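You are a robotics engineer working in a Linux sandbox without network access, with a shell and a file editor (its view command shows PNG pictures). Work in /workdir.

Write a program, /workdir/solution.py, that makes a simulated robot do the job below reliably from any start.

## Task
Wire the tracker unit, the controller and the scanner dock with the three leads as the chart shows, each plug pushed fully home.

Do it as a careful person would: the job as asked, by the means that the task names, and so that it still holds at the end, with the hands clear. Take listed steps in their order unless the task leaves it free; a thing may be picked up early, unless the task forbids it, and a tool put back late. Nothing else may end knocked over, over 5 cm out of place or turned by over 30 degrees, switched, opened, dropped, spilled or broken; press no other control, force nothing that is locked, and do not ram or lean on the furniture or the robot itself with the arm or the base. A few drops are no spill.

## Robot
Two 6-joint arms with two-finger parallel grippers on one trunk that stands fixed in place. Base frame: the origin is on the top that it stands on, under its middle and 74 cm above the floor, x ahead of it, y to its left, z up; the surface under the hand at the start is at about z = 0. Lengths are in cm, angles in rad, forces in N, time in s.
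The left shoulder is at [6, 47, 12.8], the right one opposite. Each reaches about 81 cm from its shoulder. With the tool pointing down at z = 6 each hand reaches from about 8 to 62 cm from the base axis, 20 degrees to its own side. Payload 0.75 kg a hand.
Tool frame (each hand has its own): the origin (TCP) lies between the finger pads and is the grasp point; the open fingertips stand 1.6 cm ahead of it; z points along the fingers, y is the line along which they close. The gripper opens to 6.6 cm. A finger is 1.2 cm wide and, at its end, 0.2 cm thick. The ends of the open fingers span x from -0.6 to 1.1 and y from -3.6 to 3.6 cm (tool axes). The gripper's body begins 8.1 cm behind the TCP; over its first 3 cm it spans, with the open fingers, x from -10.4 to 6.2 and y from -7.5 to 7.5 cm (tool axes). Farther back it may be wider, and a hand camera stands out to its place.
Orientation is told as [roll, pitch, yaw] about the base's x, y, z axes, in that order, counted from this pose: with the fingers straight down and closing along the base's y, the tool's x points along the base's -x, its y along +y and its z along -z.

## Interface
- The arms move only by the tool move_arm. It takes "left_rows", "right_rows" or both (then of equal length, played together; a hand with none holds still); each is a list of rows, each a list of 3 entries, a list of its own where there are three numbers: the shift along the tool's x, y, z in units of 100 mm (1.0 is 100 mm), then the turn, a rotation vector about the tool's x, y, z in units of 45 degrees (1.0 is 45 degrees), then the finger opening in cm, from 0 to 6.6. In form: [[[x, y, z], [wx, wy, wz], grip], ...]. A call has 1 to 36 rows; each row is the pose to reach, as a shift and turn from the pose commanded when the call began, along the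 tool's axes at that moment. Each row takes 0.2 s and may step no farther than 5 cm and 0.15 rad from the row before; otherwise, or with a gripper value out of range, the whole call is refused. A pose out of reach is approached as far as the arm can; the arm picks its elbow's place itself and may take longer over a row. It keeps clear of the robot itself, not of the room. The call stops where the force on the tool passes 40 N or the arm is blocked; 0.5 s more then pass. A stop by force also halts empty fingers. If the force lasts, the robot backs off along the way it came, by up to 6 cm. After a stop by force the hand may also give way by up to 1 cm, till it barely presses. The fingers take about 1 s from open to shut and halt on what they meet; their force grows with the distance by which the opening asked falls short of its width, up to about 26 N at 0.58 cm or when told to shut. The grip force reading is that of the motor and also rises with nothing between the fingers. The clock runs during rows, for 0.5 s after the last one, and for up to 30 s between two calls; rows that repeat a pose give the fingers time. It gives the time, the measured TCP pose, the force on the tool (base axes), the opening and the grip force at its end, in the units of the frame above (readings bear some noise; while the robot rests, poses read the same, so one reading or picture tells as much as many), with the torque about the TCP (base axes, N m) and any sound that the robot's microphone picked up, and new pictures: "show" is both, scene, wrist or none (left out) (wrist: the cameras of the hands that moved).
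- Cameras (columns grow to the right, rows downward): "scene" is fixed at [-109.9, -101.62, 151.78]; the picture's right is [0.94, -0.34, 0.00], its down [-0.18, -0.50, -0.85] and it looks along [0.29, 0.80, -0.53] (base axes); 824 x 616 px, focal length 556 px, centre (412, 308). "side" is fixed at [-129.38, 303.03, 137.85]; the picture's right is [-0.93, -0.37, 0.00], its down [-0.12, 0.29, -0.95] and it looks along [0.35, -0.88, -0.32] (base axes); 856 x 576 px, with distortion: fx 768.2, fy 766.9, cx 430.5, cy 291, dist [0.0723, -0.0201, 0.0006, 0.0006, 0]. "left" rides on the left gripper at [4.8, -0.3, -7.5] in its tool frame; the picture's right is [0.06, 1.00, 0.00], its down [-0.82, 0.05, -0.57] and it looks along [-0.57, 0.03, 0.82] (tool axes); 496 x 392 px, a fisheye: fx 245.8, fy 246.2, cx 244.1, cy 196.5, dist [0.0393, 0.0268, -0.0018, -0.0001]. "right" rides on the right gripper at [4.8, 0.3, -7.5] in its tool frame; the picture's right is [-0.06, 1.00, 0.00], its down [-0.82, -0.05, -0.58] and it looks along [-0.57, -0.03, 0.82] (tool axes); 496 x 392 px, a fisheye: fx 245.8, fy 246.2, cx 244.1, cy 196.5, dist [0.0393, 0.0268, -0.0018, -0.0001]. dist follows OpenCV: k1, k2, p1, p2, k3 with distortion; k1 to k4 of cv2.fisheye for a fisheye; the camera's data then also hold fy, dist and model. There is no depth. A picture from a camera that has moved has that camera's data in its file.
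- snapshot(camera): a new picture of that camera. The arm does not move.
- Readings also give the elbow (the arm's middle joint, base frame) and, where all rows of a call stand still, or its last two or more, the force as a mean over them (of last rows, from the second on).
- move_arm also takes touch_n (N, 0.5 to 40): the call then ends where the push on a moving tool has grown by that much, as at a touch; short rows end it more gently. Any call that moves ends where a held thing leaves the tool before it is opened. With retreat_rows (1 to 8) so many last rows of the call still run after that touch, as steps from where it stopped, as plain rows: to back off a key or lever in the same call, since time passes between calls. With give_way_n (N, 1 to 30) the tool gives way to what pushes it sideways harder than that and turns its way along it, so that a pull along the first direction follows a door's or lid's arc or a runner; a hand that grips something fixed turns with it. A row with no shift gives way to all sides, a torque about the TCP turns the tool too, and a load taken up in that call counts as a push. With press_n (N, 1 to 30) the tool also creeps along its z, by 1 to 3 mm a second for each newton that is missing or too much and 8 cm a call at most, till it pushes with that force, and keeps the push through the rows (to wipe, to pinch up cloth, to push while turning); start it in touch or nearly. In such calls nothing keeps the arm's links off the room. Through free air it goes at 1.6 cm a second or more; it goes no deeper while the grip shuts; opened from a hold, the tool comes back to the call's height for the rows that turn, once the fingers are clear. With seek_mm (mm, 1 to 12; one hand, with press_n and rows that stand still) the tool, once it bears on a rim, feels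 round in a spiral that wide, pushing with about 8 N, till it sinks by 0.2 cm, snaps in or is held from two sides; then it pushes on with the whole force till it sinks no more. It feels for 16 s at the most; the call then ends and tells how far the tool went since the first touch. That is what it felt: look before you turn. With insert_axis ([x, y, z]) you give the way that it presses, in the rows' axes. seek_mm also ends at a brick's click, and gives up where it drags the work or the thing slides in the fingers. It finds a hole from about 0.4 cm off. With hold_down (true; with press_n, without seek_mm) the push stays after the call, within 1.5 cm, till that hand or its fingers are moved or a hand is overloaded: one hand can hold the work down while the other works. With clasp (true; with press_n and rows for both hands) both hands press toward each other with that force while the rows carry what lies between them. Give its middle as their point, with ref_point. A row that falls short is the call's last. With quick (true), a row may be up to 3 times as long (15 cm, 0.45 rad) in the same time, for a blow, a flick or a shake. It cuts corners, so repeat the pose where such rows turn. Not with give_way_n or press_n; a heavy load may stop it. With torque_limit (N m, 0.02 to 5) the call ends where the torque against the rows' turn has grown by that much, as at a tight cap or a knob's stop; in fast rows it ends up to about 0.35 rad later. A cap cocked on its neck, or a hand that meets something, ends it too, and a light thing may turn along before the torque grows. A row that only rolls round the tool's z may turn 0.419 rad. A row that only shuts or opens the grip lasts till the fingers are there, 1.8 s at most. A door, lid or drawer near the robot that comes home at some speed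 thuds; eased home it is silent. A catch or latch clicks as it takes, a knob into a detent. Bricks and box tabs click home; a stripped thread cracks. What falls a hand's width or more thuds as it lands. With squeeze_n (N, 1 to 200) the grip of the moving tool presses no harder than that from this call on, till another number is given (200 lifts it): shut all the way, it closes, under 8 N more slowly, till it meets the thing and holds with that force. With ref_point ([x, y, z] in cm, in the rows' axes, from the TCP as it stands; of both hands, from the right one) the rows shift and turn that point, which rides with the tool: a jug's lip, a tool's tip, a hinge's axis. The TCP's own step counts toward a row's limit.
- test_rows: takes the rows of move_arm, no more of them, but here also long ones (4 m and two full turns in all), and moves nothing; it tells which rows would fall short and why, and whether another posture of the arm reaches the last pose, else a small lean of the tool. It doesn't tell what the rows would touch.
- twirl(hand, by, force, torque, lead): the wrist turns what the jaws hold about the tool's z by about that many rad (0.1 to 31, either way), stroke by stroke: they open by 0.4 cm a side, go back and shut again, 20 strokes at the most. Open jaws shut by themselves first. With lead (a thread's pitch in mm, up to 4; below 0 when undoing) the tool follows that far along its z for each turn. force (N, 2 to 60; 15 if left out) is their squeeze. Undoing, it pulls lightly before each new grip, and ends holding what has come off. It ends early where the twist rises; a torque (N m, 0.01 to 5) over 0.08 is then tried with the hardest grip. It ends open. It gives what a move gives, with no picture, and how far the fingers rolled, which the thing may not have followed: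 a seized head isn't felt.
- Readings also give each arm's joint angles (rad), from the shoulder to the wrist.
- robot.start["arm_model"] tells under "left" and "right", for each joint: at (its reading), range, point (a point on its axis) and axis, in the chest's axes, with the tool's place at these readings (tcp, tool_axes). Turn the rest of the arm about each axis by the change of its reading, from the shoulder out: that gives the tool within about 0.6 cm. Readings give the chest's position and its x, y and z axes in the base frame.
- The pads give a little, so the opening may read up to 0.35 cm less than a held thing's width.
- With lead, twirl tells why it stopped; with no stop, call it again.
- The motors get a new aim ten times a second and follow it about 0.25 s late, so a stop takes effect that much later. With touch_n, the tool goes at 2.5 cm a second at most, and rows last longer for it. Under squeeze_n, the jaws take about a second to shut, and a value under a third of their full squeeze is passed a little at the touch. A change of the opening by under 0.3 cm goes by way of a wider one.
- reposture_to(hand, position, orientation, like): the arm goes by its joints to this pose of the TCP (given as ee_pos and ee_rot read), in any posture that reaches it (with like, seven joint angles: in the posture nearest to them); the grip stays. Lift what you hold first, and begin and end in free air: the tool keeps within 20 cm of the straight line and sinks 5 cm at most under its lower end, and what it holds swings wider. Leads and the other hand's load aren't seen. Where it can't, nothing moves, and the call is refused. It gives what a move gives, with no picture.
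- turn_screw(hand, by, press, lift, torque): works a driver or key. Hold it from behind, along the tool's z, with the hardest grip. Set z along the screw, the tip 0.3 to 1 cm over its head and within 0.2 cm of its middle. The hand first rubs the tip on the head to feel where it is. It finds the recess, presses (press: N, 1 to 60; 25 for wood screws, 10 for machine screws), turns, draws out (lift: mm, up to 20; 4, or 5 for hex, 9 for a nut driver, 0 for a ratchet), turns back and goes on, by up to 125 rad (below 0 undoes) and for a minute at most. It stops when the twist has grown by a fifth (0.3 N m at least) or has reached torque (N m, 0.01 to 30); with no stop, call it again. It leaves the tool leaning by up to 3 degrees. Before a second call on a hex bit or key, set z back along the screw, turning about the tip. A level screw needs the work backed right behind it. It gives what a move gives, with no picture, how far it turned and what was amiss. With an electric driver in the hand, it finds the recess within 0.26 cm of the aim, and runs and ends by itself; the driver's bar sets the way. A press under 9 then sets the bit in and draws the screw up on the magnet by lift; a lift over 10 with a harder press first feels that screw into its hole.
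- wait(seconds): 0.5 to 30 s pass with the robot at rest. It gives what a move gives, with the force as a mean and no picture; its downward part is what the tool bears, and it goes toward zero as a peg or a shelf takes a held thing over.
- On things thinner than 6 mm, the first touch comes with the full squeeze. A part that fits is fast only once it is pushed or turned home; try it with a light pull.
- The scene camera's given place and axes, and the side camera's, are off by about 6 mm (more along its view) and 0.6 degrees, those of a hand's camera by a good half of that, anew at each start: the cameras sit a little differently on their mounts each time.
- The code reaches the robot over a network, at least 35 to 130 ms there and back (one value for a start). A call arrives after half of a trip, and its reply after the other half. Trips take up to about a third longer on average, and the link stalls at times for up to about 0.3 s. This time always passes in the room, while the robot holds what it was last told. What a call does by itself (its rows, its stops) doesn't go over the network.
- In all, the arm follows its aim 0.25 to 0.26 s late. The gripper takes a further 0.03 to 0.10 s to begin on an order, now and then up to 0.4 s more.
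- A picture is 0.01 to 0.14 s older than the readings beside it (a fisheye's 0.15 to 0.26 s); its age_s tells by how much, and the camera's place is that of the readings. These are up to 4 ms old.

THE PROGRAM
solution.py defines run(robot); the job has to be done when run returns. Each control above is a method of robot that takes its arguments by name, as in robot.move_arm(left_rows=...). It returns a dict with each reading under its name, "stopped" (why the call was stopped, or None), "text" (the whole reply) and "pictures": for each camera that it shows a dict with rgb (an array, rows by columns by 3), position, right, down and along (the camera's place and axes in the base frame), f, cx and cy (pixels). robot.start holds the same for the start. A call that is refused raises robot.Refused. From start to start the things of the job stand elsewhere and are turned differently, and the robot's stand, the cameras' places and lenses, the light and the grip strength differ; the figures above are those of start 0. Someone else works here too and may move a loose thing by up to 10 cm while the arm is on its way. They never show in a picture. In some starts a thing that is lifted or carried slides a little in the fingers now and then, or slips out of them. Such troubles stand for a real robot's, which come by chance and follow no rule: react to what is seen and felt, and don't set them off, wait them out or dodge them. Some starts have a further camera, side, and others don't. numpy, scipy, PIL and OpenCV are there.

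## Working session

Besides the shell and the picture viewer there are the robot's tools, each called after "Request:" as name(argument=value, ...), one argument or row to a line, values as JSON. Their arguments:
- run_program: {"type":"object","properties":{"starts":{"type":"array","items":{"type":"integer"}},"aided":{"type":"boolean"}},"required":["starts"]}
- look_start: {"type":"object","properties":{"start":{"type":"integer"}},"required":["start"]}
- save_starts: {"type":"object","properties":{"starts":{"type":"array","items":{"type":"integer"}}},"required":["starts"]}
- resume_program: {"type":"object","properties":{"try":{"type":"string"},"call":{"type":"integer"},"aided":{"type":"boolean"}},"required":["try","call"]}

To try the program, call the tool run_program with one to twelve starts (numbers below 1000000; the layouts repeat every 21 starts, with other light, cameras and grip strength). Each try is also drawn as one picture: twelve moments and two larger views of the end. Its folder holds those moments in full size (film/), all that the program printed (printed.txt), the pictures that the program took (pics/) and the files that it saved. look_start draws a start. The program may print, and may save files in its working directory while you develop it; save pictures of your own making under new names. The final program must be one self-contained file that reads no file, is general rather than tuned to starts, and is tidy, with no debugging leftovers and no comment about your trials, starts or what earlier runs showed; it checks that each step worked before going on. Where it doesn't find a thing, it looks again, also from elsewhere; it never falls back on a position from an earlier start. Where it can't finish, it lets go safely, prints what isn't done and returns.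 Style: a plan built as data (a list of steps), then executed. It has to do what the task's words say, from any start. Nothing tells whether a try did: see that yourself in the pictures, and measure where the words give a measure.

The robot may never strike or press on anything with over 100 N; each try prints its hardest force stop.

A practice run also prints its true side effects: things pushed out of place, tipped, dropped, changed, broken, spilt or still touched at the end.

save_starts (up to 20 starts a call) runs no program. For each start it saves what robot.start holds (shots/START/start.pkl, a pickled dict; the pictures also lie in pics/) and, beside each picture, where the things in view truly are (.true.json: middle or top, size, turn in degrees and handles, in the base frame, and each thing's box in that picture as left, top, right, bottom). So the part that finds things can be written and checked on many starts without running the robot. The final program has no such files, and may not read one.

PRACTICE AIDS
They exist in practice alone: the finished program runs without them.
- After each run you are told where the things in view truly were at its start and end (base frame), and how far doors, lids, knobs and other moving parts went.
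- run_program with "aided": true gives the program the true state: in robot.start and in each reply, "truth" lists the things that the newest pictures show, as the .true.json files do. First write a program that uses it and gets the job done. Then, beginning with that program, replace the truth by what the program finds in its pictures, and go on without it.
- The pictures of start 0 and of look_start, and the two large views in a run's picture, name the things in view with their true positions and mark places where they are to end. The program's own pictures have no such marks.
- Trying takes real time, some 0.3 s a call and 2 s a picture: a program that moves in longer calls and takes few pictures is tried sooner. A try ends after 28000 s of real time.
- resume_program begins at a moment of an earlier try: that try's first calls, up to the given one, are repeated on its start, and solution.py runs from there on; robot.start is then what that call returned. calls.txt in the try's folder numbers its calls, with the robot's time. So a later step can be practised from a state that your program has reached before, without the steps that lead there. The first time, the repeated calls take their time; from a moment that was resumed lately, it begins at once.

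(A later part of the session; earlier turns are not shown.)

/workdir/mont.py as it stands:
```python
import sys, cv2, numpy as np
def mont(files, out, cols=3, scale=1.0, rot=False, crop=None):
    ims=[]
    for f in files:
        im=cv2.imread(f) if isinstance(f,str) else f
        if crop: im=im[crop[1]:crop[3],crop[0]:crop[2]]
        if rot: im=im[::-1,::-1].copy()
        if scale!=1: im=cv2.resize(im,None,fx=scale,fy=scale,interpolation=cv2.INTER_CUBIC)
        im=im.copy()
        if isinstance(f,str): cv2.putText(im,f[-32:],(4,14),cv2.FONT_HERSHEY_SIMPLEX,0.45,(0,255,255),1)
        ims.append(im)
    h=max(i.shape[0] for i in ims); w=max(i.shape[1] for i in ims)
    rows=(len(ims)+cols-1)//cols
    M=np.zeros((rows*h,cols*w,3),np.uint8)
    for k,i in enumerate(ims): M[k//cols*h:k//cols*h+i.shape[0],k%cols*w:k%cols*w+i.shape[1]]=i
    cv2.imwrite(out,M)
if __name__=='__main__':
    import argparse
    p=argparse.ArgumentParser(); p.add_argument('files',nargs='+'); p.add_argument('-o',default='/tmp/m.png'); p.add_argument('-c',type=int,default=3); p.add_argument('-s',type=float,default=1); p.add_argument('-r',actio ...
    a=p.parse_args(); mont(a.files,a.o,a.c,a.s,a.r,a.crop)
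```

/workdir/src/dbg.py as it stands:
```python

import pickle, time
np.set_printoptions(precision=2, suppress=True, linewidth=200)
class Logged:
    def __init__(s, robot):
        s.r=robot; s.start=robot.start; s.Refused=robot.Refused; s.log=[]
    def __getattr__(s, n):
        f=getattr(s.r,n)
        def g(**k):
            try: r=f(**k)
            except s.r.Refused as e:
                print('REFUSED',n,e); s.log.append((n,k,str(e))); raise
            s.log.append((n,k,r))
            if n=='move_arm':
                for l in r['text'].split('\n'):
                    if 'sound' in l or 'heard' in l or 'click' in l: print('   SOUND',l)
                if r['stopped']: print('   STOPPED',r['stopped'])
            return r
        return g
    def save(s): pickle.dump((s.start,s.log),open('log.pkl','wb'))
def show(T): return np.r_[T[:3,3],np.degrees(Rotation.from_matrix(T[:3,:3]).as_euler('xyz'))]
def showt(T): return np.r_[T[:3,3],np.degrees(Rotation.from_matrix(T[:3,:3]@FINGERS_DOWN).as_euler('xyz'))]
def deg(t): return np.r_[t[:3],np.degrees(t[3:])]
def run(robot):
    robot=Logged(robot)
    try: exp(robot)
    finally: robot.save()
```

```bash
cd /workdir; ls; ls src runs; wc -l src/*.py; cat mk.sh
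```

```text
ba.py
ba2.py
lib.py
mk.sh
mont.py
pics
runs
shape.py
shape2.py
shots
solution.py
src
start0
t1.py
t10.py
t2.py
t3.py
t4.py
t5.py
t6.py
t7.py
t8.py
t9.py
vis.py
runs:
002_start1
003_start1
003_start4
004_start1
005_start1
006_start1
007_start5
008_start5
009_start5
010_start5
011_start5
012_start5

src:
a_base.py
b_plug.py
c_hand.py
dbg.py
exp1.py
exp2.py
exp3.py
exp4.py
exp5.py
  435 src/a_base.py
   99 src/b_plug.py
  139 src/c_hand.py
   27 src/dbg.py
   49 src/exp1.py
   24 src/exp2.py
   33 src/exp3.py
   58 src/exp4.py
   67 src/exp5.py
  931 total
cat src/a_base.py src/b_plug.py src/c_hand.py src/dbg.py src/$1.py > solution.py
```

```bash
cd /workdir; cat src/a_base.py
```

```text
from collections import namedtuple

import cv2
import numpy as np
from scipy.ndimage import map_coordinates
from scipy.spatial.transform import Rotation

# Lengths are in cm and angles in rad. Poses are 4 x 4 matrices. Units, sockets and plugs have
# their x along the way of insertion and their z up.

UNITS = {  # width, depth, spacing of the sockets, sockets from left to right with their kind
    "tracker unit": (16.0, 12.0, 7.5, (("SYNC", "jack"), ("DATA", "usb"))),
    "controller": (30.0, 15.0, 7.0, (("NETWORK", "usb"), ("CAMERA", "usb"),
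                                     ("LAMP", "barrel"), ("SENSOR", "barrel"))),
    "scanner dock": (16.0, 12.0, 7.5, (("POWER", "barrel"), ("TRIGGER", "jack"))),
}
UNIT_HEIGHT = 10.0
SOCKET_HEIGHT = 5.0
BEZEL = 2.6
HOLES = {"jack": (0.36, 0.36), "barrel": (0.32, 0.32), "usb": (0.665, 0.465)}  # half sizes

# The outline of a shut finger in the tool's axes, as the hand camera sees it.
TIP_REAR, TIP_FRONT = np.array([0.82, 0.04, 1.64]), np.array([-0.145, -0.02, 1.48])
ROOT_FRONT, ROOT_REAR = np.array([-2.86, 0.75, -5.99]), np.array([1.92, 2.58, -3.98])
FINGER_OUTLINE = np.array([
    ROOT_REAR, TIP_REAR, TIP_FRONT, ROOT_FRONT, [-2.4, 0.8, -9.0], [1.95, 2.45, -8.5],
    [1.95, 2.35, -7.15], [1.86, 2.45, -6.0], [2.27, 2.47, -5.75], [2.44, 2.42, -4.55],
    [2.42, 2.0, -4.35]])
WIDE_OPEN = 6.6
PLAY = np.array([0.0055, 0.009, 0.0075, 0.002, 0.0025, 0.0035])  # dead band of each joint
STIFFNESS = np.array([68.0, 220.0, 220.0, 65.0, 160.0, 16.0]) * 100  # of each joint, N cm / rad
FINGERS_DOWN = np.diag([-1.0, 1.0, -1.0])


class Trouble(Exception):
    """A step has not worked."""


# ---------------------------------------------------------------------------------- geometry

def pose(position=(0, 0, 0), rotation=None):
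    T = np.eye(4)
    T[:3, 3] = position
    if rotation is not None:
        T[:3, :3] = rotation
    return T


def euler(roll, pitch, yaw):
    return Rotation.from_euler("xyz", [roll, pitch, yaw]).as_matrix()


def tool_pose(position, roll=0.0, pitch=0.0, yaw=0.0):
    return pose(position, euler(roll, pitch, yaw) @ FINGERS_DOWN)


def flat_pose(x, y, yaw, z=0.0):
    return pose((x, y, z), euler(0, 0, yaw))


def inverse(T):
    return pose(-T[:3, :3].T @ T[:3, 3], T[:3, :3].T)


def place(T, points):
    return np.asarray(points, float) @ T[:3, :3].T + T[:3, 3]


def nudged(T, twist):
    """T shifted by twist[:3] and turned about its own origin by twist[3:], in the outer axes."""
    twist = np.asarray(twist, float)
    return pose(T[:3, 3] + twist[:3], cv2.Rodrigues(twist[3:])[0] @ T[:3, :3])


def shifted(T, shift):
    return pose(T[:3, 3] + shift, T[:3, :3])


def twist_between(A, B):
    turn = Rotation.from_matrix(B[:3, :3] @ A[:3, :3].T).as_rotvec()
    return np.r_[B[:3, 3] - A[:3, 3], turn]


def heading(T):
    return np.arctan2(T[1, 0], T[0, 0])


def wrapped(angle):
    return (angle + np.pi) % (2 * np.pi) - np.pi


def unit_vectors(v):
    return v / (np.linalg.norm(v, axis=-1, keepdims=True) + 1e-12)


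def robust_fit(residuals, x, prior, scale, rounds=3):
    """Gauss-Newton with a Cauchy loss on residuals(x) and a plain square loss on prior(x)."""
    x = np.array(x, float)

    def stacked(v):
        return np.r_[residuals(v), prior(v)]

    for _ in range(rounds):
        r = stacked(x)
        J = np.stack([(stacked(x + step) - r) / 1e-5 for step in 1e-5 * np.eye(len(x))], 1)
        weight = 1 / np.sqrt(1 + (r / scale) ** 2)
        weight[len(r) - len(prior(x)):] = 1
        x -= np.linalg.lstsq(J * weight[:, None], r * weight, rcond=None)[0]
    return x


# ---------------------------------------------------------------------------------- pictures

class View:
    """A fisheye picture of a hand camera, with the pose of the tool when it was taken."""

    def __init__(self, picture, read, gap):
        self.rgb = np.ascontiguousarray(picture["rgb"])
        self.smooth = cv2.GaussianBlur(self.rgb.astype(np.float32), (0, 0), 0.5)
        self.focal = np.array([picture["f"], picture["fy"]], float)
        self.centre = np.array([picture["cx"], picture["cy"]], float)
        self.dist = np.array(picture["dist"], float)
        axes = np.array([picture["right"], picture["down"], picture["along"]], float).T
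        camera = pose(picture["position"], Rotation.from_matrix(axes).as_matrix())
        self.mount = inverse(read) @ camera
        self.read, self.tool, self.gap = read, read, gap
        self.hidden = None

    @property
    def camera(self):
        return self.tool @ self.mount

    def _stretch(self, angle):
        a, k = np.minimum(angle ** 2, 2.5), self.dist
        return 1 + a * (k[0] + a * (k[1] + a * (k[2] + a * k[3])))

    def project(self, points, camera=None):
        camera = self.camera if camera is None else camera
        q = (np.asarray(points, float) - camera[:3, 3]) @ camera[:3, :3]
        r = np.hypot(q[..., 0], q[..., 1]) + 1e-12
        angle = np.arctan2(r, q[..., 2])
        return q[..., :2] * (angle * self._stretch(angle) / r)[..., None] * self.focal + self.centre

    def rays(self, pixels):
        m = (np.asarray(pixels, float) - self.centre) / self.focal
        angle = r = np.linalg.norm(m, axis=-1) + 1e-12
        for _ in range(12):
            angle = r / self._stretch(angle)
        local = np.concatenate([m * (np.sin(angle) / r)[..., None], np.cos(angle)[..., None]], -1)
        return local @ self.camera[:3, :3].T

    def at_height(self, pixels, z):
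        rays, origin = self.rays(pixels), self.camera[:3, 3]
        return origin + rays * ((z - origin[2]) / np.minimum(rays[..., 2], -0.02))[..., None]

    def mask_fingers(self):
        """Marks the pixels that show the fingers or lie outside the lens' circle."""
        mask = np.zeros(self.rgb.shape[:2], np.uint8)
        steps = np.linspace(0, 1, 8, endpoint=False)[:, None, None]
        outline = FINGER_OUTLINE + steps * (np.roll(FINGER_OUTLINE, -1, 0) - FINGER_OUTLINE)
        outline = outline.transpose(1, 0, 2).reshape(-1, 3) + [0, self.gap / 2, 0]
        for side in (1, -1):
            pixels = self.project(outline * [1, side, 1], self.mount)
            cv2.fillPoly(mask, [np.round(pixels).astype(np.int32)], 1)
        rows, columns = np.indices(mask.shape)
        mask[np.hypot(columns - self.centre[0], rows - self.centre[1]) > 280] = 1
        self.hidden = cv2.dilate(mask, np.ones((7, 7), np.uint8)) > 0

    def shows(self, pixels, hidden=None):
        hidden = self.hidden if hidden is None else hidden
        limit = np.array(hidden.shape[::-1]) - 1
        spot = np.clip(np.round(pixels), 0, limit).astype(int)
        inside = np.all((pixels > 3) & (pixels < limit - 3), -1)
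        return inside & ~hidden[spot[..., 1], spot[..., 0]]


def sample(image, pixels):
    return map_coordinates(image, [pixels[..., 1], pixels[..., 0]], order=1, mode="nearest")


def trace_edges(image, pixels, normals, reach):
    """The places near the pixels where the image falls fastest along the normals, and how fast."""
    offsets = np.arange(-reach - 1, reach + 1.01, 0.5)
    line = pixels[:, None] + normals[:, None] * offsets[:, None]
    sideways = (normals[:, ::-1] * [1, -1])[:, None]
    profile = sum(sample(image, line + k * sideways) for k in (-1, 0, 1)) / 3
    fall, offsets = profile[:, :-2] - profile[:, 2:], offsets[1:-1]
    best = np.clip(np.argmax(fall * np.exp(-0.5 * (offsets / reach) ** 2), 1), 1, len(offsets) - 2)
    before, peak, after = (fall[np.arange(len(best)), best + k] for k in (-1, 0, 1))
    fine = np.clip(0.5 * (before - after) / np.minimum(before - 2 * peak + after, -1e-6), -1, 1)
    return pixels + normals * (offsets[best] + 0.5 * fine)[:, None], peak


def image_normals(view, points, tangents, outward, camera=None):
    """The pixels of points on edges, and the edges' normals in the picture, turned outward."""
    pixels = view.project(points, camera)
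    along = unit_vectors(view.project(points + 0.01 * tangents, camera) - pixels)
    normals = along[:, ::-1] * [1, -1]
    away = view.project(points + 0.01 * outward, camera) - pixels
    return pixels, normals * np.where(np.sum(normals * away, 1) < 0, -1, 1)[:, None]


def calibrate_mount(views):
    """The camera's true pose on its hand, from the outline of the fingers."""
    parts = ((ROOT_REAR, TIP_REAR, np.linspace(0.3, 0.96, 14), (0, 1, 0)),
             (TIP_REAR, TIP_FRONT, (0.25, 0.5, 0.75), (0, -1, 0)),
             (TIP_FRONT, ROOT_FRONT, np.linspace(0.03, 0.75, 14), (0, -1, 0)))
    edge = np.array([(a + (b - a) * t, b - a, out) for a, b, ts, out in parts for t in ts])
    edge[:, 0, 1] += views[0].gap / 2
    points, tangents, outward = np.r_[edge, edge * [1, -1, 1]].transpose(1, 0, 2)
    view, x = views[0], np.zeros(6)
    darkness = -np.mean([v.smooth.max(2) for v in views], 0)
    for reach in (16, 10, 6, 3, 2):
        pixels, normals = image_normals(view, points, tangents, outward, nudged(view.mount, x))
        found, strength = trace_edges(darkness, pixels, normals, reach)

        def residuals(v):
            off = view.project(points, nudged(view.mount, v)) - found
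            return np.sum(off * normals, 1)[strength > 4] / 0.3

        x = robust_fit(residuals, x, lambda v: v / [0.3, 0.3, 0.5, 0.004, 0.004, 0.004], reach / 2)
    return nudged(view.mount, x)


# ------------------------------------------------------------------------------------- units

def socket_offsets(unit):
    _, _, spacing, sockets = UNITS[unit]
    return spacing * ((len(sockets) - 1) / 2 - np.arange(len(sockets)))


def face_edges(unit):
    """Points on the edges of a unit's face: x, y, z, the way to the darker side, a weight."""
    width, _, _, sockets = UNITS[unit]
    rows = [(0.12, y, 0.19, 0, 1, 0.5) for y in np.linspace(-0.46, 0.46, int(1.5 * width)) * width]

    def rectangle(y, a, b, steps, way):
        for t in steps:
            for s in (1, -1):
                rows.append((0, y + s * a, SOCKET_HEIGHT + t * b, s * way, 0, 1))
                rows.append((0, y + t * a, SOCKET_HEIGHT + s * b, 0, s * way, 1))

    for y, (_, kind) in zip(socket_offsets(unit), sockets):
        rectangle(y, BEZEL / 2, BEZEL / 2, np.linspace(-0.8, 0.8, 7), 1)
        a, b = HOLES[kind]
        if kind == "usb":
            rectangle(y, a, b, (-0.5, 0, 0.5), -1)
        else:
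            rows += [(0, y + a * np.cos(t), SOCKET_HEIGHT + b * np.sin(t), -np.cos(t), -np.sin(t), 1)
                     for t in np.arange(8) * np.pi / 4]
    return np.array(rows, float)


FACE_EDGES = {unit: face_edges(unit) for unit in UNITS}


def find_bezels(view):
    """The light squares with a dark hole: (pixel, size in px, whether the hole is round)."""
    gray = view.smooth.min(2)
    groups = []
    for level in range(30, 240, 7):
        contours, tree = cv2.findContours((gray > level).astype(np.uint8), cv2.RETR_CCOMP,
                                          cv2.CHAIN_APPROX_NONE)
        for i, contour in enumerate(contours):
            area = cv2.contourArea(contour)
            if tree[0, i, 3] >= 0 or tree[0, i, 2] < 0 or not 80 < area < 9000:
                continue
            hole = max((contours[j] for j in np.flatnonzero(tree[0, :, 3] == i)), key=cv2.contourArea)
            share = cv2.contourArea(hole) / area
            hull = cv2.convexHull(contour)
            quad = cv2.approxPolyDP(hull, 0.05 * cv2.arcLength(hull, True), True)
            middle = hole[:, 0].mean(0)
            if (0.02 < share < 0.4 and area > 0.92 * cv2.contourArea(hull) and len(quad) == 4
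                    and cv2.contourArea(quad) > 0.82 * area
                    and np.linalg.norm(middle - quad[:, 0].mean(0)) < 0.12 * np.sqrt(area)):
                group = next((g for g in groups if np.linalg.norm(g[0][0] - middle) < 4), None)
                if group is None:
                    groups.append(group := [])
                group.append((middle, np.sqrt(area), share < 0.185))
    return [group[len(group) // 2] for group in groups if len(group) > 1]


class Bench:
    """Where the three units stand, and where a hand truly is among them."""

    def __init__(self):
        self.units = {}

    def socket(self, name):
        for unit, (_, _, _, sockets) in UNITS.items():
            for y, (label, _) in zip(socket_offsets(unit), sockets):
                if label == name:
                    return self.units[unit] @ pose((0, y, SOCKET_HEIGHT))

    def _guess_unit(self, unit, marks):
        """The pose of a unit that puts its sockets on the most bezels of the right look."""
        offsets = socket_offsets(unit)
        rounds = np.array([kind != "usb" for _, kind in UNITS[unit][3]])
        spots, is_round = np.array([m[0] for m in marks]), np.array([m[1] for m in marks])
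        best = (0, None)
        for spot in spots:
            for y in offsets:
                for yaw in np.linspace(-0.4, 0.4, 17):
                    T = flat_pose(*spot[:2], yaw) @ pose((0, -y, 0))
                    sockets = place(T, [(0, o, SOCKET_HEIGHT) for o in offsets])
                    near = np.exp(-0.5 * (np.linalg.norm(sockets[:, None] - spots, axis=2) / 1.5) ** 2)
                    votes = np.sum(near * np.where(rounds[:, None] == is_round, 1, 0.4), 1)
                    score = np.sum(np.log1p(3 * votes)) - 3 * yaw ** 2
                    if score > best[0] and np.sum(near.max(1) > 0.4) >= max(2, len(offsets) - 1):
                        best = (score, T)
        return best[1]

    def survey(self, views_by_hand):
        """Finds the units, and the true tool pose of each view, from all the views together."""
        views = [v for group in views_by_hand for v in group]
        bezels = [(i, b) for i, view in enumerate(views) for b in find_bezels(view)]
        marks = {unit: [] for unit in UNITS}
        for i, (pixel, size, is_round) in bezels:
            view = views[i]
            spot = view.at_height(pixel, SOCKET_HEIGHT)
            below = view.project(spot + [[0, y, z] for y in (-1, 0, 1) for z in (-2.2, -2.8)])
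            red, green, _ = (np.median(sample(view.smooth[..., c], below)) for c in range(3))
            light = np.median(sample(view.smooth[..., 1], view.project(
                spot + [[0, y, z] for y in (-0.95, 0.95) for z in (-0.5, 0, 0.5)])))
            if green < 0.8 * light and spot[0] < 45:
                unit = ("tracker unit" if red > 1.8 * green + 10 else
                        "controller" if green > 0.33 * light else "scanner dock")
                marks[unit].append((spot, is_round, i, pixel))
        guesses = {unit: self._guess_unit(unit, marks[unit]) if marks[unit] else None for unit in UNITS}
        missing = [unit for unit in UNITS if guesses[unit] is None]
        if missing:
            raise Trouble("not found: " + ", ".join(missing))

        def unpack(x):
            self.units = {unit: flat_pose(*x[3 * k:3 * k + 3]) for k, unit in enumerate(UNITS)}
            for view, error in zip(views, x[9:].reshape(-1, 6)):
                view.tool = nudged(view.read, error)

        def prior(x):
            errors, rows, first = x[9:].reshape(-1, 6), [], 0
            for group in views_by_hand:
                own = errors[first:first + len(group)]
                rows += [own / ([0.8] * 3 + [0.1] * 3), np.diff(own, axis=0) / ([0.3] * 3 + [0.015] * 3)]
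                first += len(group)
            return np.concatenate(rows).ravel()

        x = np.r_[[v for T in guesses.values() for v in (*T[:2, 3], heading(T))], np.zeros(6 * len(views))]
        for limit, scale in ((3.3, 8), (2.5, 3), (1.5, 1)):
            unpack(x)
            pairs = []
            for unit in UNITS:
                for _, _, i, pixel in marks[unit]:
                    spot = place(inverse(self.units[unit]), views[i].at_height(pixel, SOCKET_HEIGHT))
                    y = min(socket_offsets(unit), key=lambda o: abs(o - spot[1]))
                    if abs(y - spot[1]) < limit and abs(spot[0]) < 1.5 * limit:
                        pairs.append((unit, (0, y, SOCKET_HEIGHT), views[i], pixel))

            def misses(v):
                unpack(v)
                return np.ravel([w.project(place(self.units[u], p)) - px for u, p, w, px in pairs])

            x = robust_fit(misses, x, prior, scale)
        for reach in (4, 3, 2):
            unpack(x)
            edges = [self._match_edges(view, reach) for view in views]

            def misfits(v):
                unpack(v)
                return np.concatenate([self._misfit(w, e) for w, e in zip(views, edges)])

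            x = robust_fit(misfits, x, prior, reach / 2)
        unpack(x)
        for k, unit in enumerate(UNITS):
            good = sum(np.sum((np.abs(self._misfit(w, e)) < 2) & (e[0] == k)) for w, e in zip(views, edges))
            if good < 0.9 * len(FACE_EDGES[unit]):
                raise Trouble(f"the {unit} is not seen clearly")

    def _face_points(self):
        return np.concatenate([place(self.units[unit], FACE_EDGES[unit][:, :3]) for unit in UNITS])

    def _visible_edges(self, view, hidden=None):
        table = np.concatenate(list(FACE_EDGES.values()))
        owner = np.concatenate([[k] * len(FACE_EDGES[unit]) for k, unit in enumerate(UNITS)])
        turn = np.array([self.units[unit][:3, :3] for unit in UNITS])[owner]
        darker = np.einsum("nij,nj->ni", turn[:, :, 1:], table[:, 3:5])
        points = self._face_points()
        pixels, normals = image_normals(view, points, np.cross(darker, turn[:, :, 0]), darker)
        sight = points - view.camera[:3, 3]
        distance = np.linalg.norm(sight, axis=1)
        facing = np.sum(sight * turn[:, :, 0], 1) / distance
        keep = np.flatnonzero(view.shows(pixels, hidden) & (facing > 0.3) & (distance < 90 * facing))
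        return owner[keep], keep, pixels[keep], normals[keep], table[keep, 5]

    def _match_edges(self, view, reach, hidden=None):
        owner, index, pixels, normals, weight = self._visible_edges(view, hidden)
        found, strength = trace_edges(view.smooth.min(2), pixels, normals, reach)
        return [column[strength > 5] for column in (owner, index, found, normals, weight)]

    def _misfit(self, view, edges):
        _, index, found, normals, weight = edges
        return np.sum((view.project(self._face_points()[index]) - found) * normals, 1) * weight / 0.25

    def locate(self, view, spread, hidden=None):
        """Corrects view.tool by the units in the picture; returns how many edge points agree."""
        guess, x = view.tool, np.zeros(6)
        _, _, pixels, normals, weight = self._visible_edges(view, hidden)
        if len(pixels) < 15:
            return 0
        gray = view.smooth.min(2)
        shifts = np.stack(np.meshgrid(*[np.arange(-14, 15.0)] * 2), -1).reshape(-1, 1, 2)
        fall = sample(gray, pixels + shifts - 1.5 * normals) - sample(gray, pixels + shifts + 1.5 * normals)
        score = np.clip(fall, -25, 25) @ weight * np.exp(-np.sum(shifts[:, 0] ** 2, 1) / 1500)
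        goal, points = pixels + shifts[np.argmax(score)], self._face_points()[self._visible_edges(view, hidden)[1]]

        def misses(v):
            view.tool = nudged(guess, v)
            return np.ravel(view.project(points) - goal) / 5

        x = robust_fit(misses, x, lambda v: v / spread, 10)
        for reach in (5, 3, 2, 2):
            view.tool = nudged(guess, x)
            edges = self._match_edges(view, reach, hidden)

            def misfits(v):
                view.tool = nudged(guess, v)
                return self._misfit(view, edges)

            x = robust_fit(misfits, x, lambda v: v / spread, reach / 2)
        good = int(np.sum(np.abs(misfits(x)) < 2.5))
        if good < max(15, 0.4 * len(pixels)) or np.abs(x / spread).max() > 5:
            view.tool = guess
            return 0
        return good
```

```bash
cd /workdir; cat src/b_plug.py src/c_hand.py src/dbg.py
```

```text
# ------------------------------------------------------------------------------------- plugs

def rings(*profile):
    """Points on a body of revolution about x, from (x, radius) pairs."""
    angles = np.arange(32) * np.pi / 16
    return np.array([(x, r * np.cos(a), r * np.sin(a)) for x, r in profile for a in angles])


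def chamfered(*profile):
    """Corners of a bar along x, from (x, half width, half height, chamfer) sections."""
    return np.array([(x, sy * (w - c * k), sz * (h - c * (1 - k))) for x, w, h, c in profile
                     for sy in (1, -1) for sz in (1, -1) for k in (0, 1)])


# A plug's origin is the middle of the front of its body, which lies on the socket when home.
ROUND_BODY = rings((0, 0.756), (-0.6, 0.803), (-2.24, 0.81), (-2.8, 0.76), (-3.095, 0.57))
SQUARE_BODY = chamfered((0, 0.87, 0.785, 0.23), (-0.025, 0.895, 0.81, 0.23),
                        (-2.8, 0.895, 0.81, 0.23), (-3.005, 0.685, 0.6, 0.23))
ROUND_BOOT, SQUARE_BOOT = rings((-3.095, 0.417), (-4.17, 0.29)), rings((-3.005, 0.432), (-4.2, 0.292))
CABLE_END = rings((-4.25, 0.3), (-5.5, 0.3))
Lead = namedtuple("Lead", "kind tint body boot pin length")
LEADS = {  # tint: the mix of red, green and blue in which the lead stands out
    "yellow": Lead("jack", (0, 1, -1), ROUND_BODY, ROUND_BOOT, rings((0, 0.32), (3.0, 0.32)), 3.0),
    "green": Lead("barrel", (-0.7, 1, -0.3), ROUND_BODY, ROUND_BOOT, rings((0, 0.28), (0.95, 0.28)), 0.95),
    "blue": Lead("usb", (-0.7, -0.3, 1), SQUARE_BODY, SQUARE_BOOT,
                 chamfered((0, 0.6, 0.39, 0), (1.2, 0.6, 0.39, 0)), 1.2),
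}
MIDDLE = pose((-1.5, 0, 0))
PLUG_RADIUS = 0.8


def covered(view, T, *parts, margin=2):
    """The pixels that these convex parts of a plug cover."""
    mask = np.zeros(view.hidden.shape, np.uint8)
    for part in parts:
        hull = cv2.convexHull(np.round(view.project(place(T, part))).astype(np.int32))
        cv2.fillConvexPoly(mask, hull, 1)
    return cv2.dilate(mask, np.ones((2 * margin + 1,) * 2, np.uint8)) > 0


def silhouette(view, T, body, count=80):
    """Points along the outline of a convex part, with their pixels and outward normals."""
    pixels = view.project(place(T, body))
    corners = cv2.convexHull(pixels.astype(np.float32), returnPoints=False)[:, 0]
    following = np.roll(corners, -1)
    sides = pixels[following] - pixels[corners]
    run = np.r_[0, np.cumsum(np.linalg.norm(sides, axis=1))]
    where = np.interp(np.linspace(0, run[-1], count, endpoint=False), run, np.arange(len(run)))
    k, share = where.astype(int), (where % 1)[:, None]
    points = body[corners[k]] * (1 - share) + body[following[k]] * share
    spots = pixels[corners[k]] + sides[k] * share
    normals = unit_vectors(sides[k, ::-1] * [1, -1])
    normals *= np.sign(np.sum(normals * (spots - pixels.mean(0)), 1))[:, None]
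    return points, spots, normals


def likeness(rgb, colour):
    """From 0 to 1, how much each pixel has the lead's colour, whatever the light."""
    tint = np.array(LEADS[colour].tint, np.float32)
    amount = rgb @ tint
    return np.clip(np.minimum(amount / (rgb.max(-1) + 8) / 0.45, amount / 40) * 2 - 1, 0, 1)


def fit_plug(view, colour, guess, spread, pinched=False):
    """Fits a plug to its outline. spread tells how sure the guess is, along and about the plug's
    own axes. Returns the pose and the share of the outline that agrees with it."""
    lead = LEADS[colour]
    hidden = np.zeros_like(view.hidden) if pinched else view.hidden
    coarse, fine = 100 * likeness(view.smooth, colour), view.smooth @ np.array(lead.tint, np.float32)
    darkness, x = -view.smooth.max(2), np.zeros(6)

    def moved(v):
        return guess @ MIDDLE @ nudged(np.eye(4), v) @ inverse(MIDDLE)

    def edges(part, count, image, behind, reach):
        points, pixels, normals = silhouette(view, moved(x), part, count)
        seen = view.shows(pixels, hidden | behind)
        found, strength = trace_edges(image, pixels, normals, reach)
        weight = np.clip(strength / (np.percentile(strength, 70) + 1), 0, 1) * (strength > 3)
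        if pinched and reach < 3:  # the fingers shade the middle of the body
            weight *= np.where(np.abs(points[:, 0] + 1.4) < 0.9, 0.25, 1)
        return [column[seen] for column in (points, found, normals, weight)]

    def offsets(v):
        return np.sum((view.project(place(moved(v), points)) - found) * normals, 1)

    for reach in (16, 12, 8, 5, 3, 2, 1.5, 1.5):
        parts = [edges(lead.body, 80, coarse if reach > 2 else fine, covered(view, moved(x), lead.boot), reach)]
        if reach < 4:
            from_behind = place(inverse(moved(x)), view.camera[:3, 3])[0] < -3.3
            behind = covered(view, moved(x), CABLE_END, *([] if from_behind else [lead.body]), margin=0)
            parts.append(edges(lead.boot, 36, darkness, behind, reach))
        points, found, normals, weight = (np.concatenate(column) for column in zip(*parts))
        if np.count_nonzero(weight) < 20:
            return guess, 0.0
        x = robust_fit(lambda v: offsets(v) * weight / 0.4, x, lambda v: v / spread * max(1, reach / 2), reach)
    return moved(x), np.sum((np.abs(offsets(x)) < 1.0) & (weight > 0.05)) / max(len(points), 70)


# ------------------------------------------------------------------------------------- hands

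class Hand:
    """One arm. Poses given to it are true poses: it allows for the error of its readings and
    for the dead band of its joints."""

    def __init__(self, robot, name, bench):
        self.robot, self.name, self.bench = robot, name, bench
        self.side = 1 if name == "left" else -1
        self.model = robot.start["arm_model"][name]
        self.chest = np.array(robot.start["chest position"], float)
        self.mount = None
        self.errors = []  # (pose as read, twist from there to the true pose)
        self._take(robot.start)
        self.commanded, self.grip = self.read, WIDE_OPEN
        self.sag = np.zeros(6)  # the middle of each joint's dead band
        self.heard = ""

    def _take(self, reply):
        self.reply = reply
        self.read = tool_pose(reply[self.name + "_ee_pos"], *reply[self.name + "_ee_rot"])
        self.joints = np.delete(reply[self.name + "_joint angles"], 2)
        self.gap = reply[self.name + "_finger_gap"]
        self.force = np.array(reply[self.name + "_ft_force"], float)

    def kinematics(self, joints):
        """The tool's pose and the Jacobian at these joint angles."""
        model, T, axes, points = self.model, pose(self.chest), [], []
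        for j, angle in zip((0, 1, 3, 4, 5, 6), joints):
            axis, point = unit_vectors(np.array(model["axis"][j])), np.array(model["point"][j])
            axes.append(T[:3, :3] @ axis)
            points.append(place(T, point))
            turn = cv2.Rodrigues(axis * (angle - model["at"][j]))[0]
            T = T @ pose(point - turn @ point, turn)
        T = T @ pose(model["tcp"], Rotation.from_matrix(np.transpose(model["tool_axes"])).as_matrix())
        return T, np.r_[np.cross(axes, T[:3, 3] - np.array(points)).T, np.transpose(axes)]

    def joints_for(self, T, joints):
        for _ in range(4):
            now, J = self.kinematics(joints)
            joints = joints + np.clip(np.linalg.lstsq(J, twist_between(now, T), rcond=1e-4)[0], -0.3, 0.3)
        return joints

    def error_at(self, T):
        if not self.errors:
            return np.zeros(6)
        apart = [np.linalg.norm(twist_between(read, T) * [1, 1, 1, 20, 20, 20]) for read, _ in self.errors]
        weight = 0.7 ** np.arange(len(apart))[::-1].clip(0, 6) / (np.array(apart) + 1.5) ** 4
        return np.average([error for _, error in self.errors], 0, weight)

    @property
    def tool(self):
        return nudged(self.read, self.error_at(self.read))

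    def _rows(self, poses, grip):
        back = self.commanded[:3, :3].T
        twists = [twist_between(self.commanded, T) for T in poses]
        return [[(back @ t[:3] / 10).tolist(), (back @ t[3:] / (np.pi / 4)).tolist(), float(grip)]
                for t in twists]

    def play(self, poses, grip=None, **options):
        """Runs commanded poses, one to a row. Returns why the arm stopped early, or None."""
        self.grip = self.grip if grip is None else grip
        reply = self.robot.move_arm(**{self.name + "_rows": self._rows(poses, self.grip)}, **options)
        self._take(reply)
        self.commanded = poses[-1]
        stopped = reply["stopped"] or ("out of reach" if "out of reach" in reply["text"] else None)
        if stopped or "press_n" in options:
            self.commanded, self.sag = self.read, np.zeros(6)
        return stopped

    def lead(self):
        """How far each joint's command lies ahead of the joint."""
        J = self.kinematics(self.joints)[1]
        return np.linalg.lstsq(J, twist_between(self.read, self.commanded), rcond=1e-4)[0]

    def route(self, goals, speed):
        """Poses, as they would read, along straight lines through the true poses given."""
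        poses = [self.read]
        for goal in goals:
            start, goal = poses[-1], nudged(goal, -self.error_at(goal))
            twist = twist_between(start, goal)
            count = int(max(np.linalg.norm(twist[:3]) / speed, np.linalg.norm(twist[3:]) / 0.1)) + 1
            poses += [nudged(start, twist * k / count) for k in range(1, count + 1)]
        return poses[1:]

    def move(self, *goals, grip=None, speed=2.5, **options):
        poses, joints, commands = self.route(goals, speed), self.joints, []
        lean = np.clip((self.lead() - self.sag) / PLAY, -1, 1)
        for T in poses:
            before, joints = joints, self.joints_for(T, joints)
            step = joints - before
            lean = np.where(np.abs(step) > 0.0008, np.sign(step), lean)
            commands.append(nudged(T, self.kinematics(joints)[1] @ (self.sag + lean * PLAY)))
        commands += commands[-1:] * 2
        start = self.joints
        while commands:
            part, commands = commands[:36], commands[36:]
            stopped = self.play(part, grip, **options)
            if stopped:
                raise Trouble(f"the {self.name} hand was stopped: {stopped}")
        lead = self.lead()
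        moved = (np.abs(self.joints - start) > 0.003) & (np.abs(step) > 0.0008)
        self.sag = np.where(moved, lead - lean * PLAY, np.clip(self.sag, lead - PLAY, lead + PLAY))
        self.sag = np.clip(self.sag, -0.04, 0.04)

    def settle(self, goal, tolerance=0.1, tries=3, **options):
        """Moves to the goal and corrects until the readings agree with it."""
        for _ in range(tries):
            self.move(goal, **options)
            if np.linalg.norm(twist_between(self.tool, goal)[:3]) < tolerance:
                break

    def bear(self, goal, force, point, shake=(1.5, -1.3, 1.1, -0.9, 0.7)):
        """Commands what it takes to push with this force at this point while standing at the goal.
        A fading shake of the joints takes their friction out."""
        T = nudged(goal, -self.error_at(self.read))
        J = self.kinematics(self.joints)[1]
        lead = self.sag + J.T @ np.r_[force, np.cross(point - goal[:3, 3], force)] / STIFFNESS
        poses = [nudged(T, J @ (lead + k * PLAY)) for k in (0, *shake, 0) for _ in range(2)]
        stopped = self.play(poses + poses[-1:])
        if stopped:
            raise Trouble(f"the {self.name} hand was stopped: {stopped}")

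    def set_grip(self, grip):
        self.play([self.commanded] * 3, grip)

    def snap(self):
        reply = self.robot.snapshot(camera=self.name)
        view = View(reply["pictures"][self.name], self.read, self.gap)
        if self.mount is not None:
            view.mount, view.tool = self.mount, self.tool
            view.mask_fingers()
        return view

    def learn(self, view):
        self.errors.append((view.read, twist_between(view.read, view.tool)))



import pickle, time
np.set_printoptions(precision=2, suppress=True, linewidth=200)
class Logged:
    def __init__(s, robot):
        s.r=robot; s.start=robot.start; s.Refused=robot.Refused; s.log=[]
    def __getattr__(s, n):
        f=getattr(s.r,n)
        def g(**k):
            try: r=f(**k)
            except s.r.Refused as e:
                print('REFUSED',n,e); s.log.append((n,k,str(e))); raise
            s.log.append((n,k,r))
            if n=='move_arm':
                for l in r['text'].split('\n'):
                    if 'sound' in l or 'heard' in l or 'click' in l: print('   SOUND',l)
                if r['stopped']: print('   STOPPED',r['stopped'])
            return r
        return g
    def save(s): pickle.dump((s.start,s.log),open('log.pkl','wb'))
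def show(T): return np.r_[T[:3,3],np.degrees(Rotation.from_matrix(T[:3,:3]).as_euler('xyz'))]
def showt(T): return np.r_[T[:3,3],np.degrees(Rotation.from_matrix(T[:3,:3]@FINGERS_DOWN).as_euler('xyz'))]
def deg(t): return np.r_[t[:3],np.degrees(t[3:])]
def run(robot):
    robot=Logged(robot)
    try: exp(robot)
    finally: robot.save()
```

```bash
cd /workdir; cat src/exp4.py src/exp5.py lib.py
```

```text
def setup(robot):
    bench=Bench(); H={n:Hand(robot,n,bench) for n in ('left','right')}
    H['right'].move(tool_pose((22,-35,25)))
    G=[]
    for h in H.values():
        vs=[]
        for y in (36,20,4):
            h.move(tool_pose((20,y*h.side,16),0,-0.5)); vs.append(h.snap())
        h.move(tool_pose((22,35*h.side,25)))
        h.mount=calibrate_mount(vs); print(show(h.mount))
        for v in vs: v.mount=h.mount; v.mask_fingers()
        G.append(vs)
    bench.survey(G)
    for h,vs in zip(H.values(),G):
        for v in vs: h.learn(v)
    return bench,H
SP=np.array([.3]*3+[.015]*3)
def exp(robot):
    bench,H=setup(robot)
    def look(h):
        v=h.snap(); n=bench.locate(v,SP)
        if n: h.learn(v)
        return v
    def one(hn,col,near,sock):
        h=H[hn]; L=LEADS[col]; tr=robot.start['truth']
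        t=min([t for t in tr if t['name']==col+' plug'],key=lambda t:np.hypot(*(np.array(t['centre'][:2])-near)))
        P=flat_pose(*t['centre'][:2],np.radians(t['yaw']+90),0.8)@pose((t['size'][2]/2-L.length,0,0))
        K=tool_pose((0,0,0),0,-0.3); K=shifted(K,np.array([-1.7,0,0.0])-place(K,(0.3,0,0.95)))
        h.move(shifted(P@K,[0,0,12]),grip=6.6)
        for dz in (4,2,0):
            h.settle(shifted(P@K,[0,0,dz]),grip=4,speed=1.5); v=look(h)
            P,q=fit_plug(v,col,P,np.array([.5,.5,.1,.02,.02,.1])); print('plug',show(P),q,'rel',show(K@inverse(v.tool)@P))
            P=flat_pose(*P[:2,3],heading(P),0.8)
        h.set_grip(0)
        h.move(shifted(P@K,[0,0,1]),speed=.4)
        h.move(shifted(P@K,[0,0,4]),speed=1)
        S=bench.socket(sock); hold=inverse(K)
        def see(tag):
            nonlocal hold
            v=h.snap(); T,q=fit_plug(v,col,v.tool@hold,np.array([.5,.15,.5,.03,.2,.05]),hidden=np.zeros_like(v.hidden)); hold=inverse(v.tool)@T
            n=bench.locate(v,SP,v.hidden|covered(v,T,L.body,L.pin,BOOT))
            if n: h.learn(v)
            tip=inverse(S)@v.tool@hold@pose((L.length,0,0))
            print(tag,len(robot.log),n,'%.2f'%q,'inhand',show(K@hold),'tip',show(tip),'F',h.force,h.gap); return tip
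        see('lifted')
        for d in (1.5,0.4,0.4,0.4):
            h.settle(S@pose((-L.length-d,0,0))@inverse(hold)); tip=see('aim')
            if d<1 and np.hypot(*tip[1:3,3])<0.12: break
        ax=(h.read[:3,:3].T@S[:3,0]).tolist()
        h.play([h.commanded]*3,press_n=12,insert_axis=ax,seek_mm=4); print(h.reply['text']); tip=see('seek')
        if tip[0,3]>0.2:
            h.play([h.commanded]*8,press_n=20,insert_axis=ax); print(h.reply['text']); tip=see('press')
        h.play([h.commanded]*3); see('rest')
        h.set_grip(3.5); see('open'); h.move(shifted(h.tool,[-1.5,0,5]),speed=1); look(h); h.move(shifted(h.tool,[0,0,8]))
    for a in (('left','blue',(23,35),'DATA'),('right','yellow',(21,-21),'TRIGGER'),('right','green',(18,-3),'SENSOR')):
        try: print('=====',a); one(*a)
        except Trouble as e:
            print(e); h=H[a[0]]; h.move(shifted(h.tool,[0,0,6]),grip=6.6); look(h)
def setup(robot):
    bench=Bench(); H={n:Hand(robot,n,bench) for n in ('left','right')}
    H['right'].move(tool_pose((22,-35,25)))
    G=[]
    for h in H.values():
        vs=[]
        for y in (36,20,4):
            h.move(tool_pose((20,y*h.side,16),0,-0.5)); vs.append(h.snap())
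        h.move(tool_pose((22,35*h.side,25)))
        h.mount=calibrate_mount(vs); print(show(h.mount))
        for v in vs: v.mount=h.mount; v.mask_fingers()
        G.append(vs)
    bench.survey(G)
    for h,vs in zip(H.values(),G):
        for v in vs: h.learn(v)
    return bench,H
SP=np.array([.3]*3+[.015]*3)
def exp(robot):
    bench,H=setup(robot)
    def look(h):
        v=h.snap(); n=bench.locate(v,SP)
        if n: h.learn(v)
        return v
    def one(hn,col,near,sock):
        h=H[hn]; L=LEADS[col]; tr=robot.start['truth']
        t=min([t for t in tr if t['name']==col+' plug'],key=lambda t:np.hypot(*(np.array(t['centre'][:2])-near)))
        P=flat_pose(*t['centre'][:2],np.radians(t['yaw']+90),0.8)@pose((t['size'][2]/2-L.length,0,0))
        K=tool_pose((0,0,0),0,-0.3); K=shifted(K,np.array([-1.7,0,0.0])-place(K,(0.3,0,0.95)))
        h.move(shifted(P@K,[0,0,12]),grip=6.6)
        for dz in (4,2,0):
            h.settle(shifted(P@K,[0,0,dz]),grip=4,speed=1.5); v=look(h)
            P,q=fit_plug(v,col,P,np.array([.5,.5,.1,.02,.02,.1])); print('plug',show(P),q,'rel',show(K@inverse(v.tool)@P))
            P=flat_pose(*P[:2,3],heading(P),0.8)
        h.set_grip(0)
        h.move(shifted(P@K,[0,0,1]),speed=.4)
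        h.move(shifted(P@K,[0,0,4]),speed=1)
        S=bench.socket(sock); hold=inverse(K)
        def see(tag):
            nonlocal hold
            v=h.snap(); T,q=fit_plug(v,col,v.tool@hold,np.array([.5,.15,.5,.03,.2,.05]),hidden=np.zeros_like(v.hidden)); hold=inverse(v.tool)@T
            n=bench.locate(v,SP,v.hidden|covered(v,T,L.body,L.pin,BOOT))
            if n: h.learn(v)
            tip=inverse(S)@v.tool@hold@pose((L.length,0,0))
            print(tag,len(robot.log),n,'%.2f'%q,'inhand',show(K@hold),'tip',show(tip),'F',h.force,h.gap); return tip
        see('lifted')
        def at(d,dy=0,dz=0): return S@pose((-L.length+d,dy,dz))@inverse(hold)
        ax=S[:3,0]
        def go(d,F,dy=0,dz=0,tag='go'):
            g=at(d,dy,dz); h.bear(g,F*ax,place(g@hold,(0,0,0))); print('    mean',h.reply.get(hn+'_mean force'),h.reply[hn+'_moment'],'lead',(h.lead()-h.sag)*1000); return see('%s d=%.2f F=%.0f %.2f %.2f'%(tag,d,F,dy,dz))
        h.settle(at(-1.5)); see('aim')
        h.settle(at(-0.4)); see('aim')
        for k in range(3):
            go(-0.4,0); h.sag=h.lead()
        for dy,dz in ((0.15,0),(0,0.15),(0,-0.25),(-0.3,0)):
            go(-0.4,0,dy,dz); h.sag=h.lead(); go(0.4,1,dy,dz,'   try'); go(-0.4,0,dy,dz)
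        go(-0.4,0); h.sag=h.lead(); tip=go(0.4,1); F=3
        for k in range(14):
            d=tip[0,3]; tip=go(d+0.2,F)
            if 'snap' in h.reply.get('heard',''): break
            if tip[0,3]-d<0.2: F+=3
            if F>24: break
        go(tip[0,3],18); go(tip[0,3],0); go(tip[0,3],-3); go(tip[0,3],5);  go(tip[0,3],0)
        h.set_grip(3.5); see('open'); h.move(shifted(h.tool,[-1.5,0,5]),speed=1); look(h); h.move(shifted(h.tool,[0,0,8]))
    for a in (('left','blue',(23,35),'DATA'),('right','yellow',(21,-21),'TRIGGER'),('right','green',(18,-3),'SENSOR')):
        try: print('=====',a); one(*a)
        except Trouble as e:
            print(e); h=H[a[0]]; h.move(shifted(h.tool,[0,0,6]),grip=6.6); look(h)
import pickle, sys, os
for f in ('a_base','b_plug','c_hand'):
    exec(compile(open(f'/workdir/src/{f}.py').read(),f,'exec'))
from mont import mont
np.set_printoptions(precision=3, suppress=True, linewidth=200)
def show(T): return np.r_[T[:3,3],np.degrees(Rotation.from_matrix(T[:3,:3]).as_euler('xyz'))]
def showt(T): return np.r_[T[:3,3],np.degrees(Rotation.from_matrix(T[:3,:3]@FINGERS_DOWN).as_euler('xyz'))]
def deg(t): return np.r_[t[:3],np.degrees(t[3:])]
def load(run):
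    start,log=pickle.load(open(f'/workdir/runs/{run}/log.pkl','rb'))
    views={}; last=start
    for i,(n,k,r) in enumerate(log):
        if isinstance(r,str): continue
        if 'left_ee_pos' in r and n!='snapshot': last=r
        if n=='snapshot':
            h=k['camera']
            if h in('left','right'):
                v=View(r['pictures'][h],tool_pose(last[h+'_ee_pos'],*last[h+'_ee_rot']),last[h+'_finger_gap']); v.hand=h
                views[i+1]=v
    return start,log,views
def resurvey(views):
    ks=sorted(views); G=[[views[k] for k in ks[:3]],[views[k] for k in ks[3:6]]]; mounts={}
    for vs in G:
        mounts[vs[0].hand]=calibrate_mount(vs)
    for v in views.values(): v.mount=mounts[v.hand]; v.mask_fingers()
    b=Bench(); b.survey(G); return b,G
def draw(v,pts,c=None,S=4,size=120):
    P=[v.project(p) for p in pts]
    if c is None: c=P[0].mean(0).astype(int)
    im=cv2.resize(cv2.getRectSubPix(v.rgb[...,::-1].copy(),(size,size),(float(c[0])-.5,float(c[1])-.5)),None,fx=S,fy=S,interpolation=cv2.INTER_CUBIC)
    for p,col in zip(P,[(0,0,255),(255,255,0),(255,0,255),(0,255,0)]*3):
        for q in p: cv2.circle(im,tuple(np.round((q-c+size/2+.5)*S-.5).astype(int)),1,col,-1)
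    return im
```

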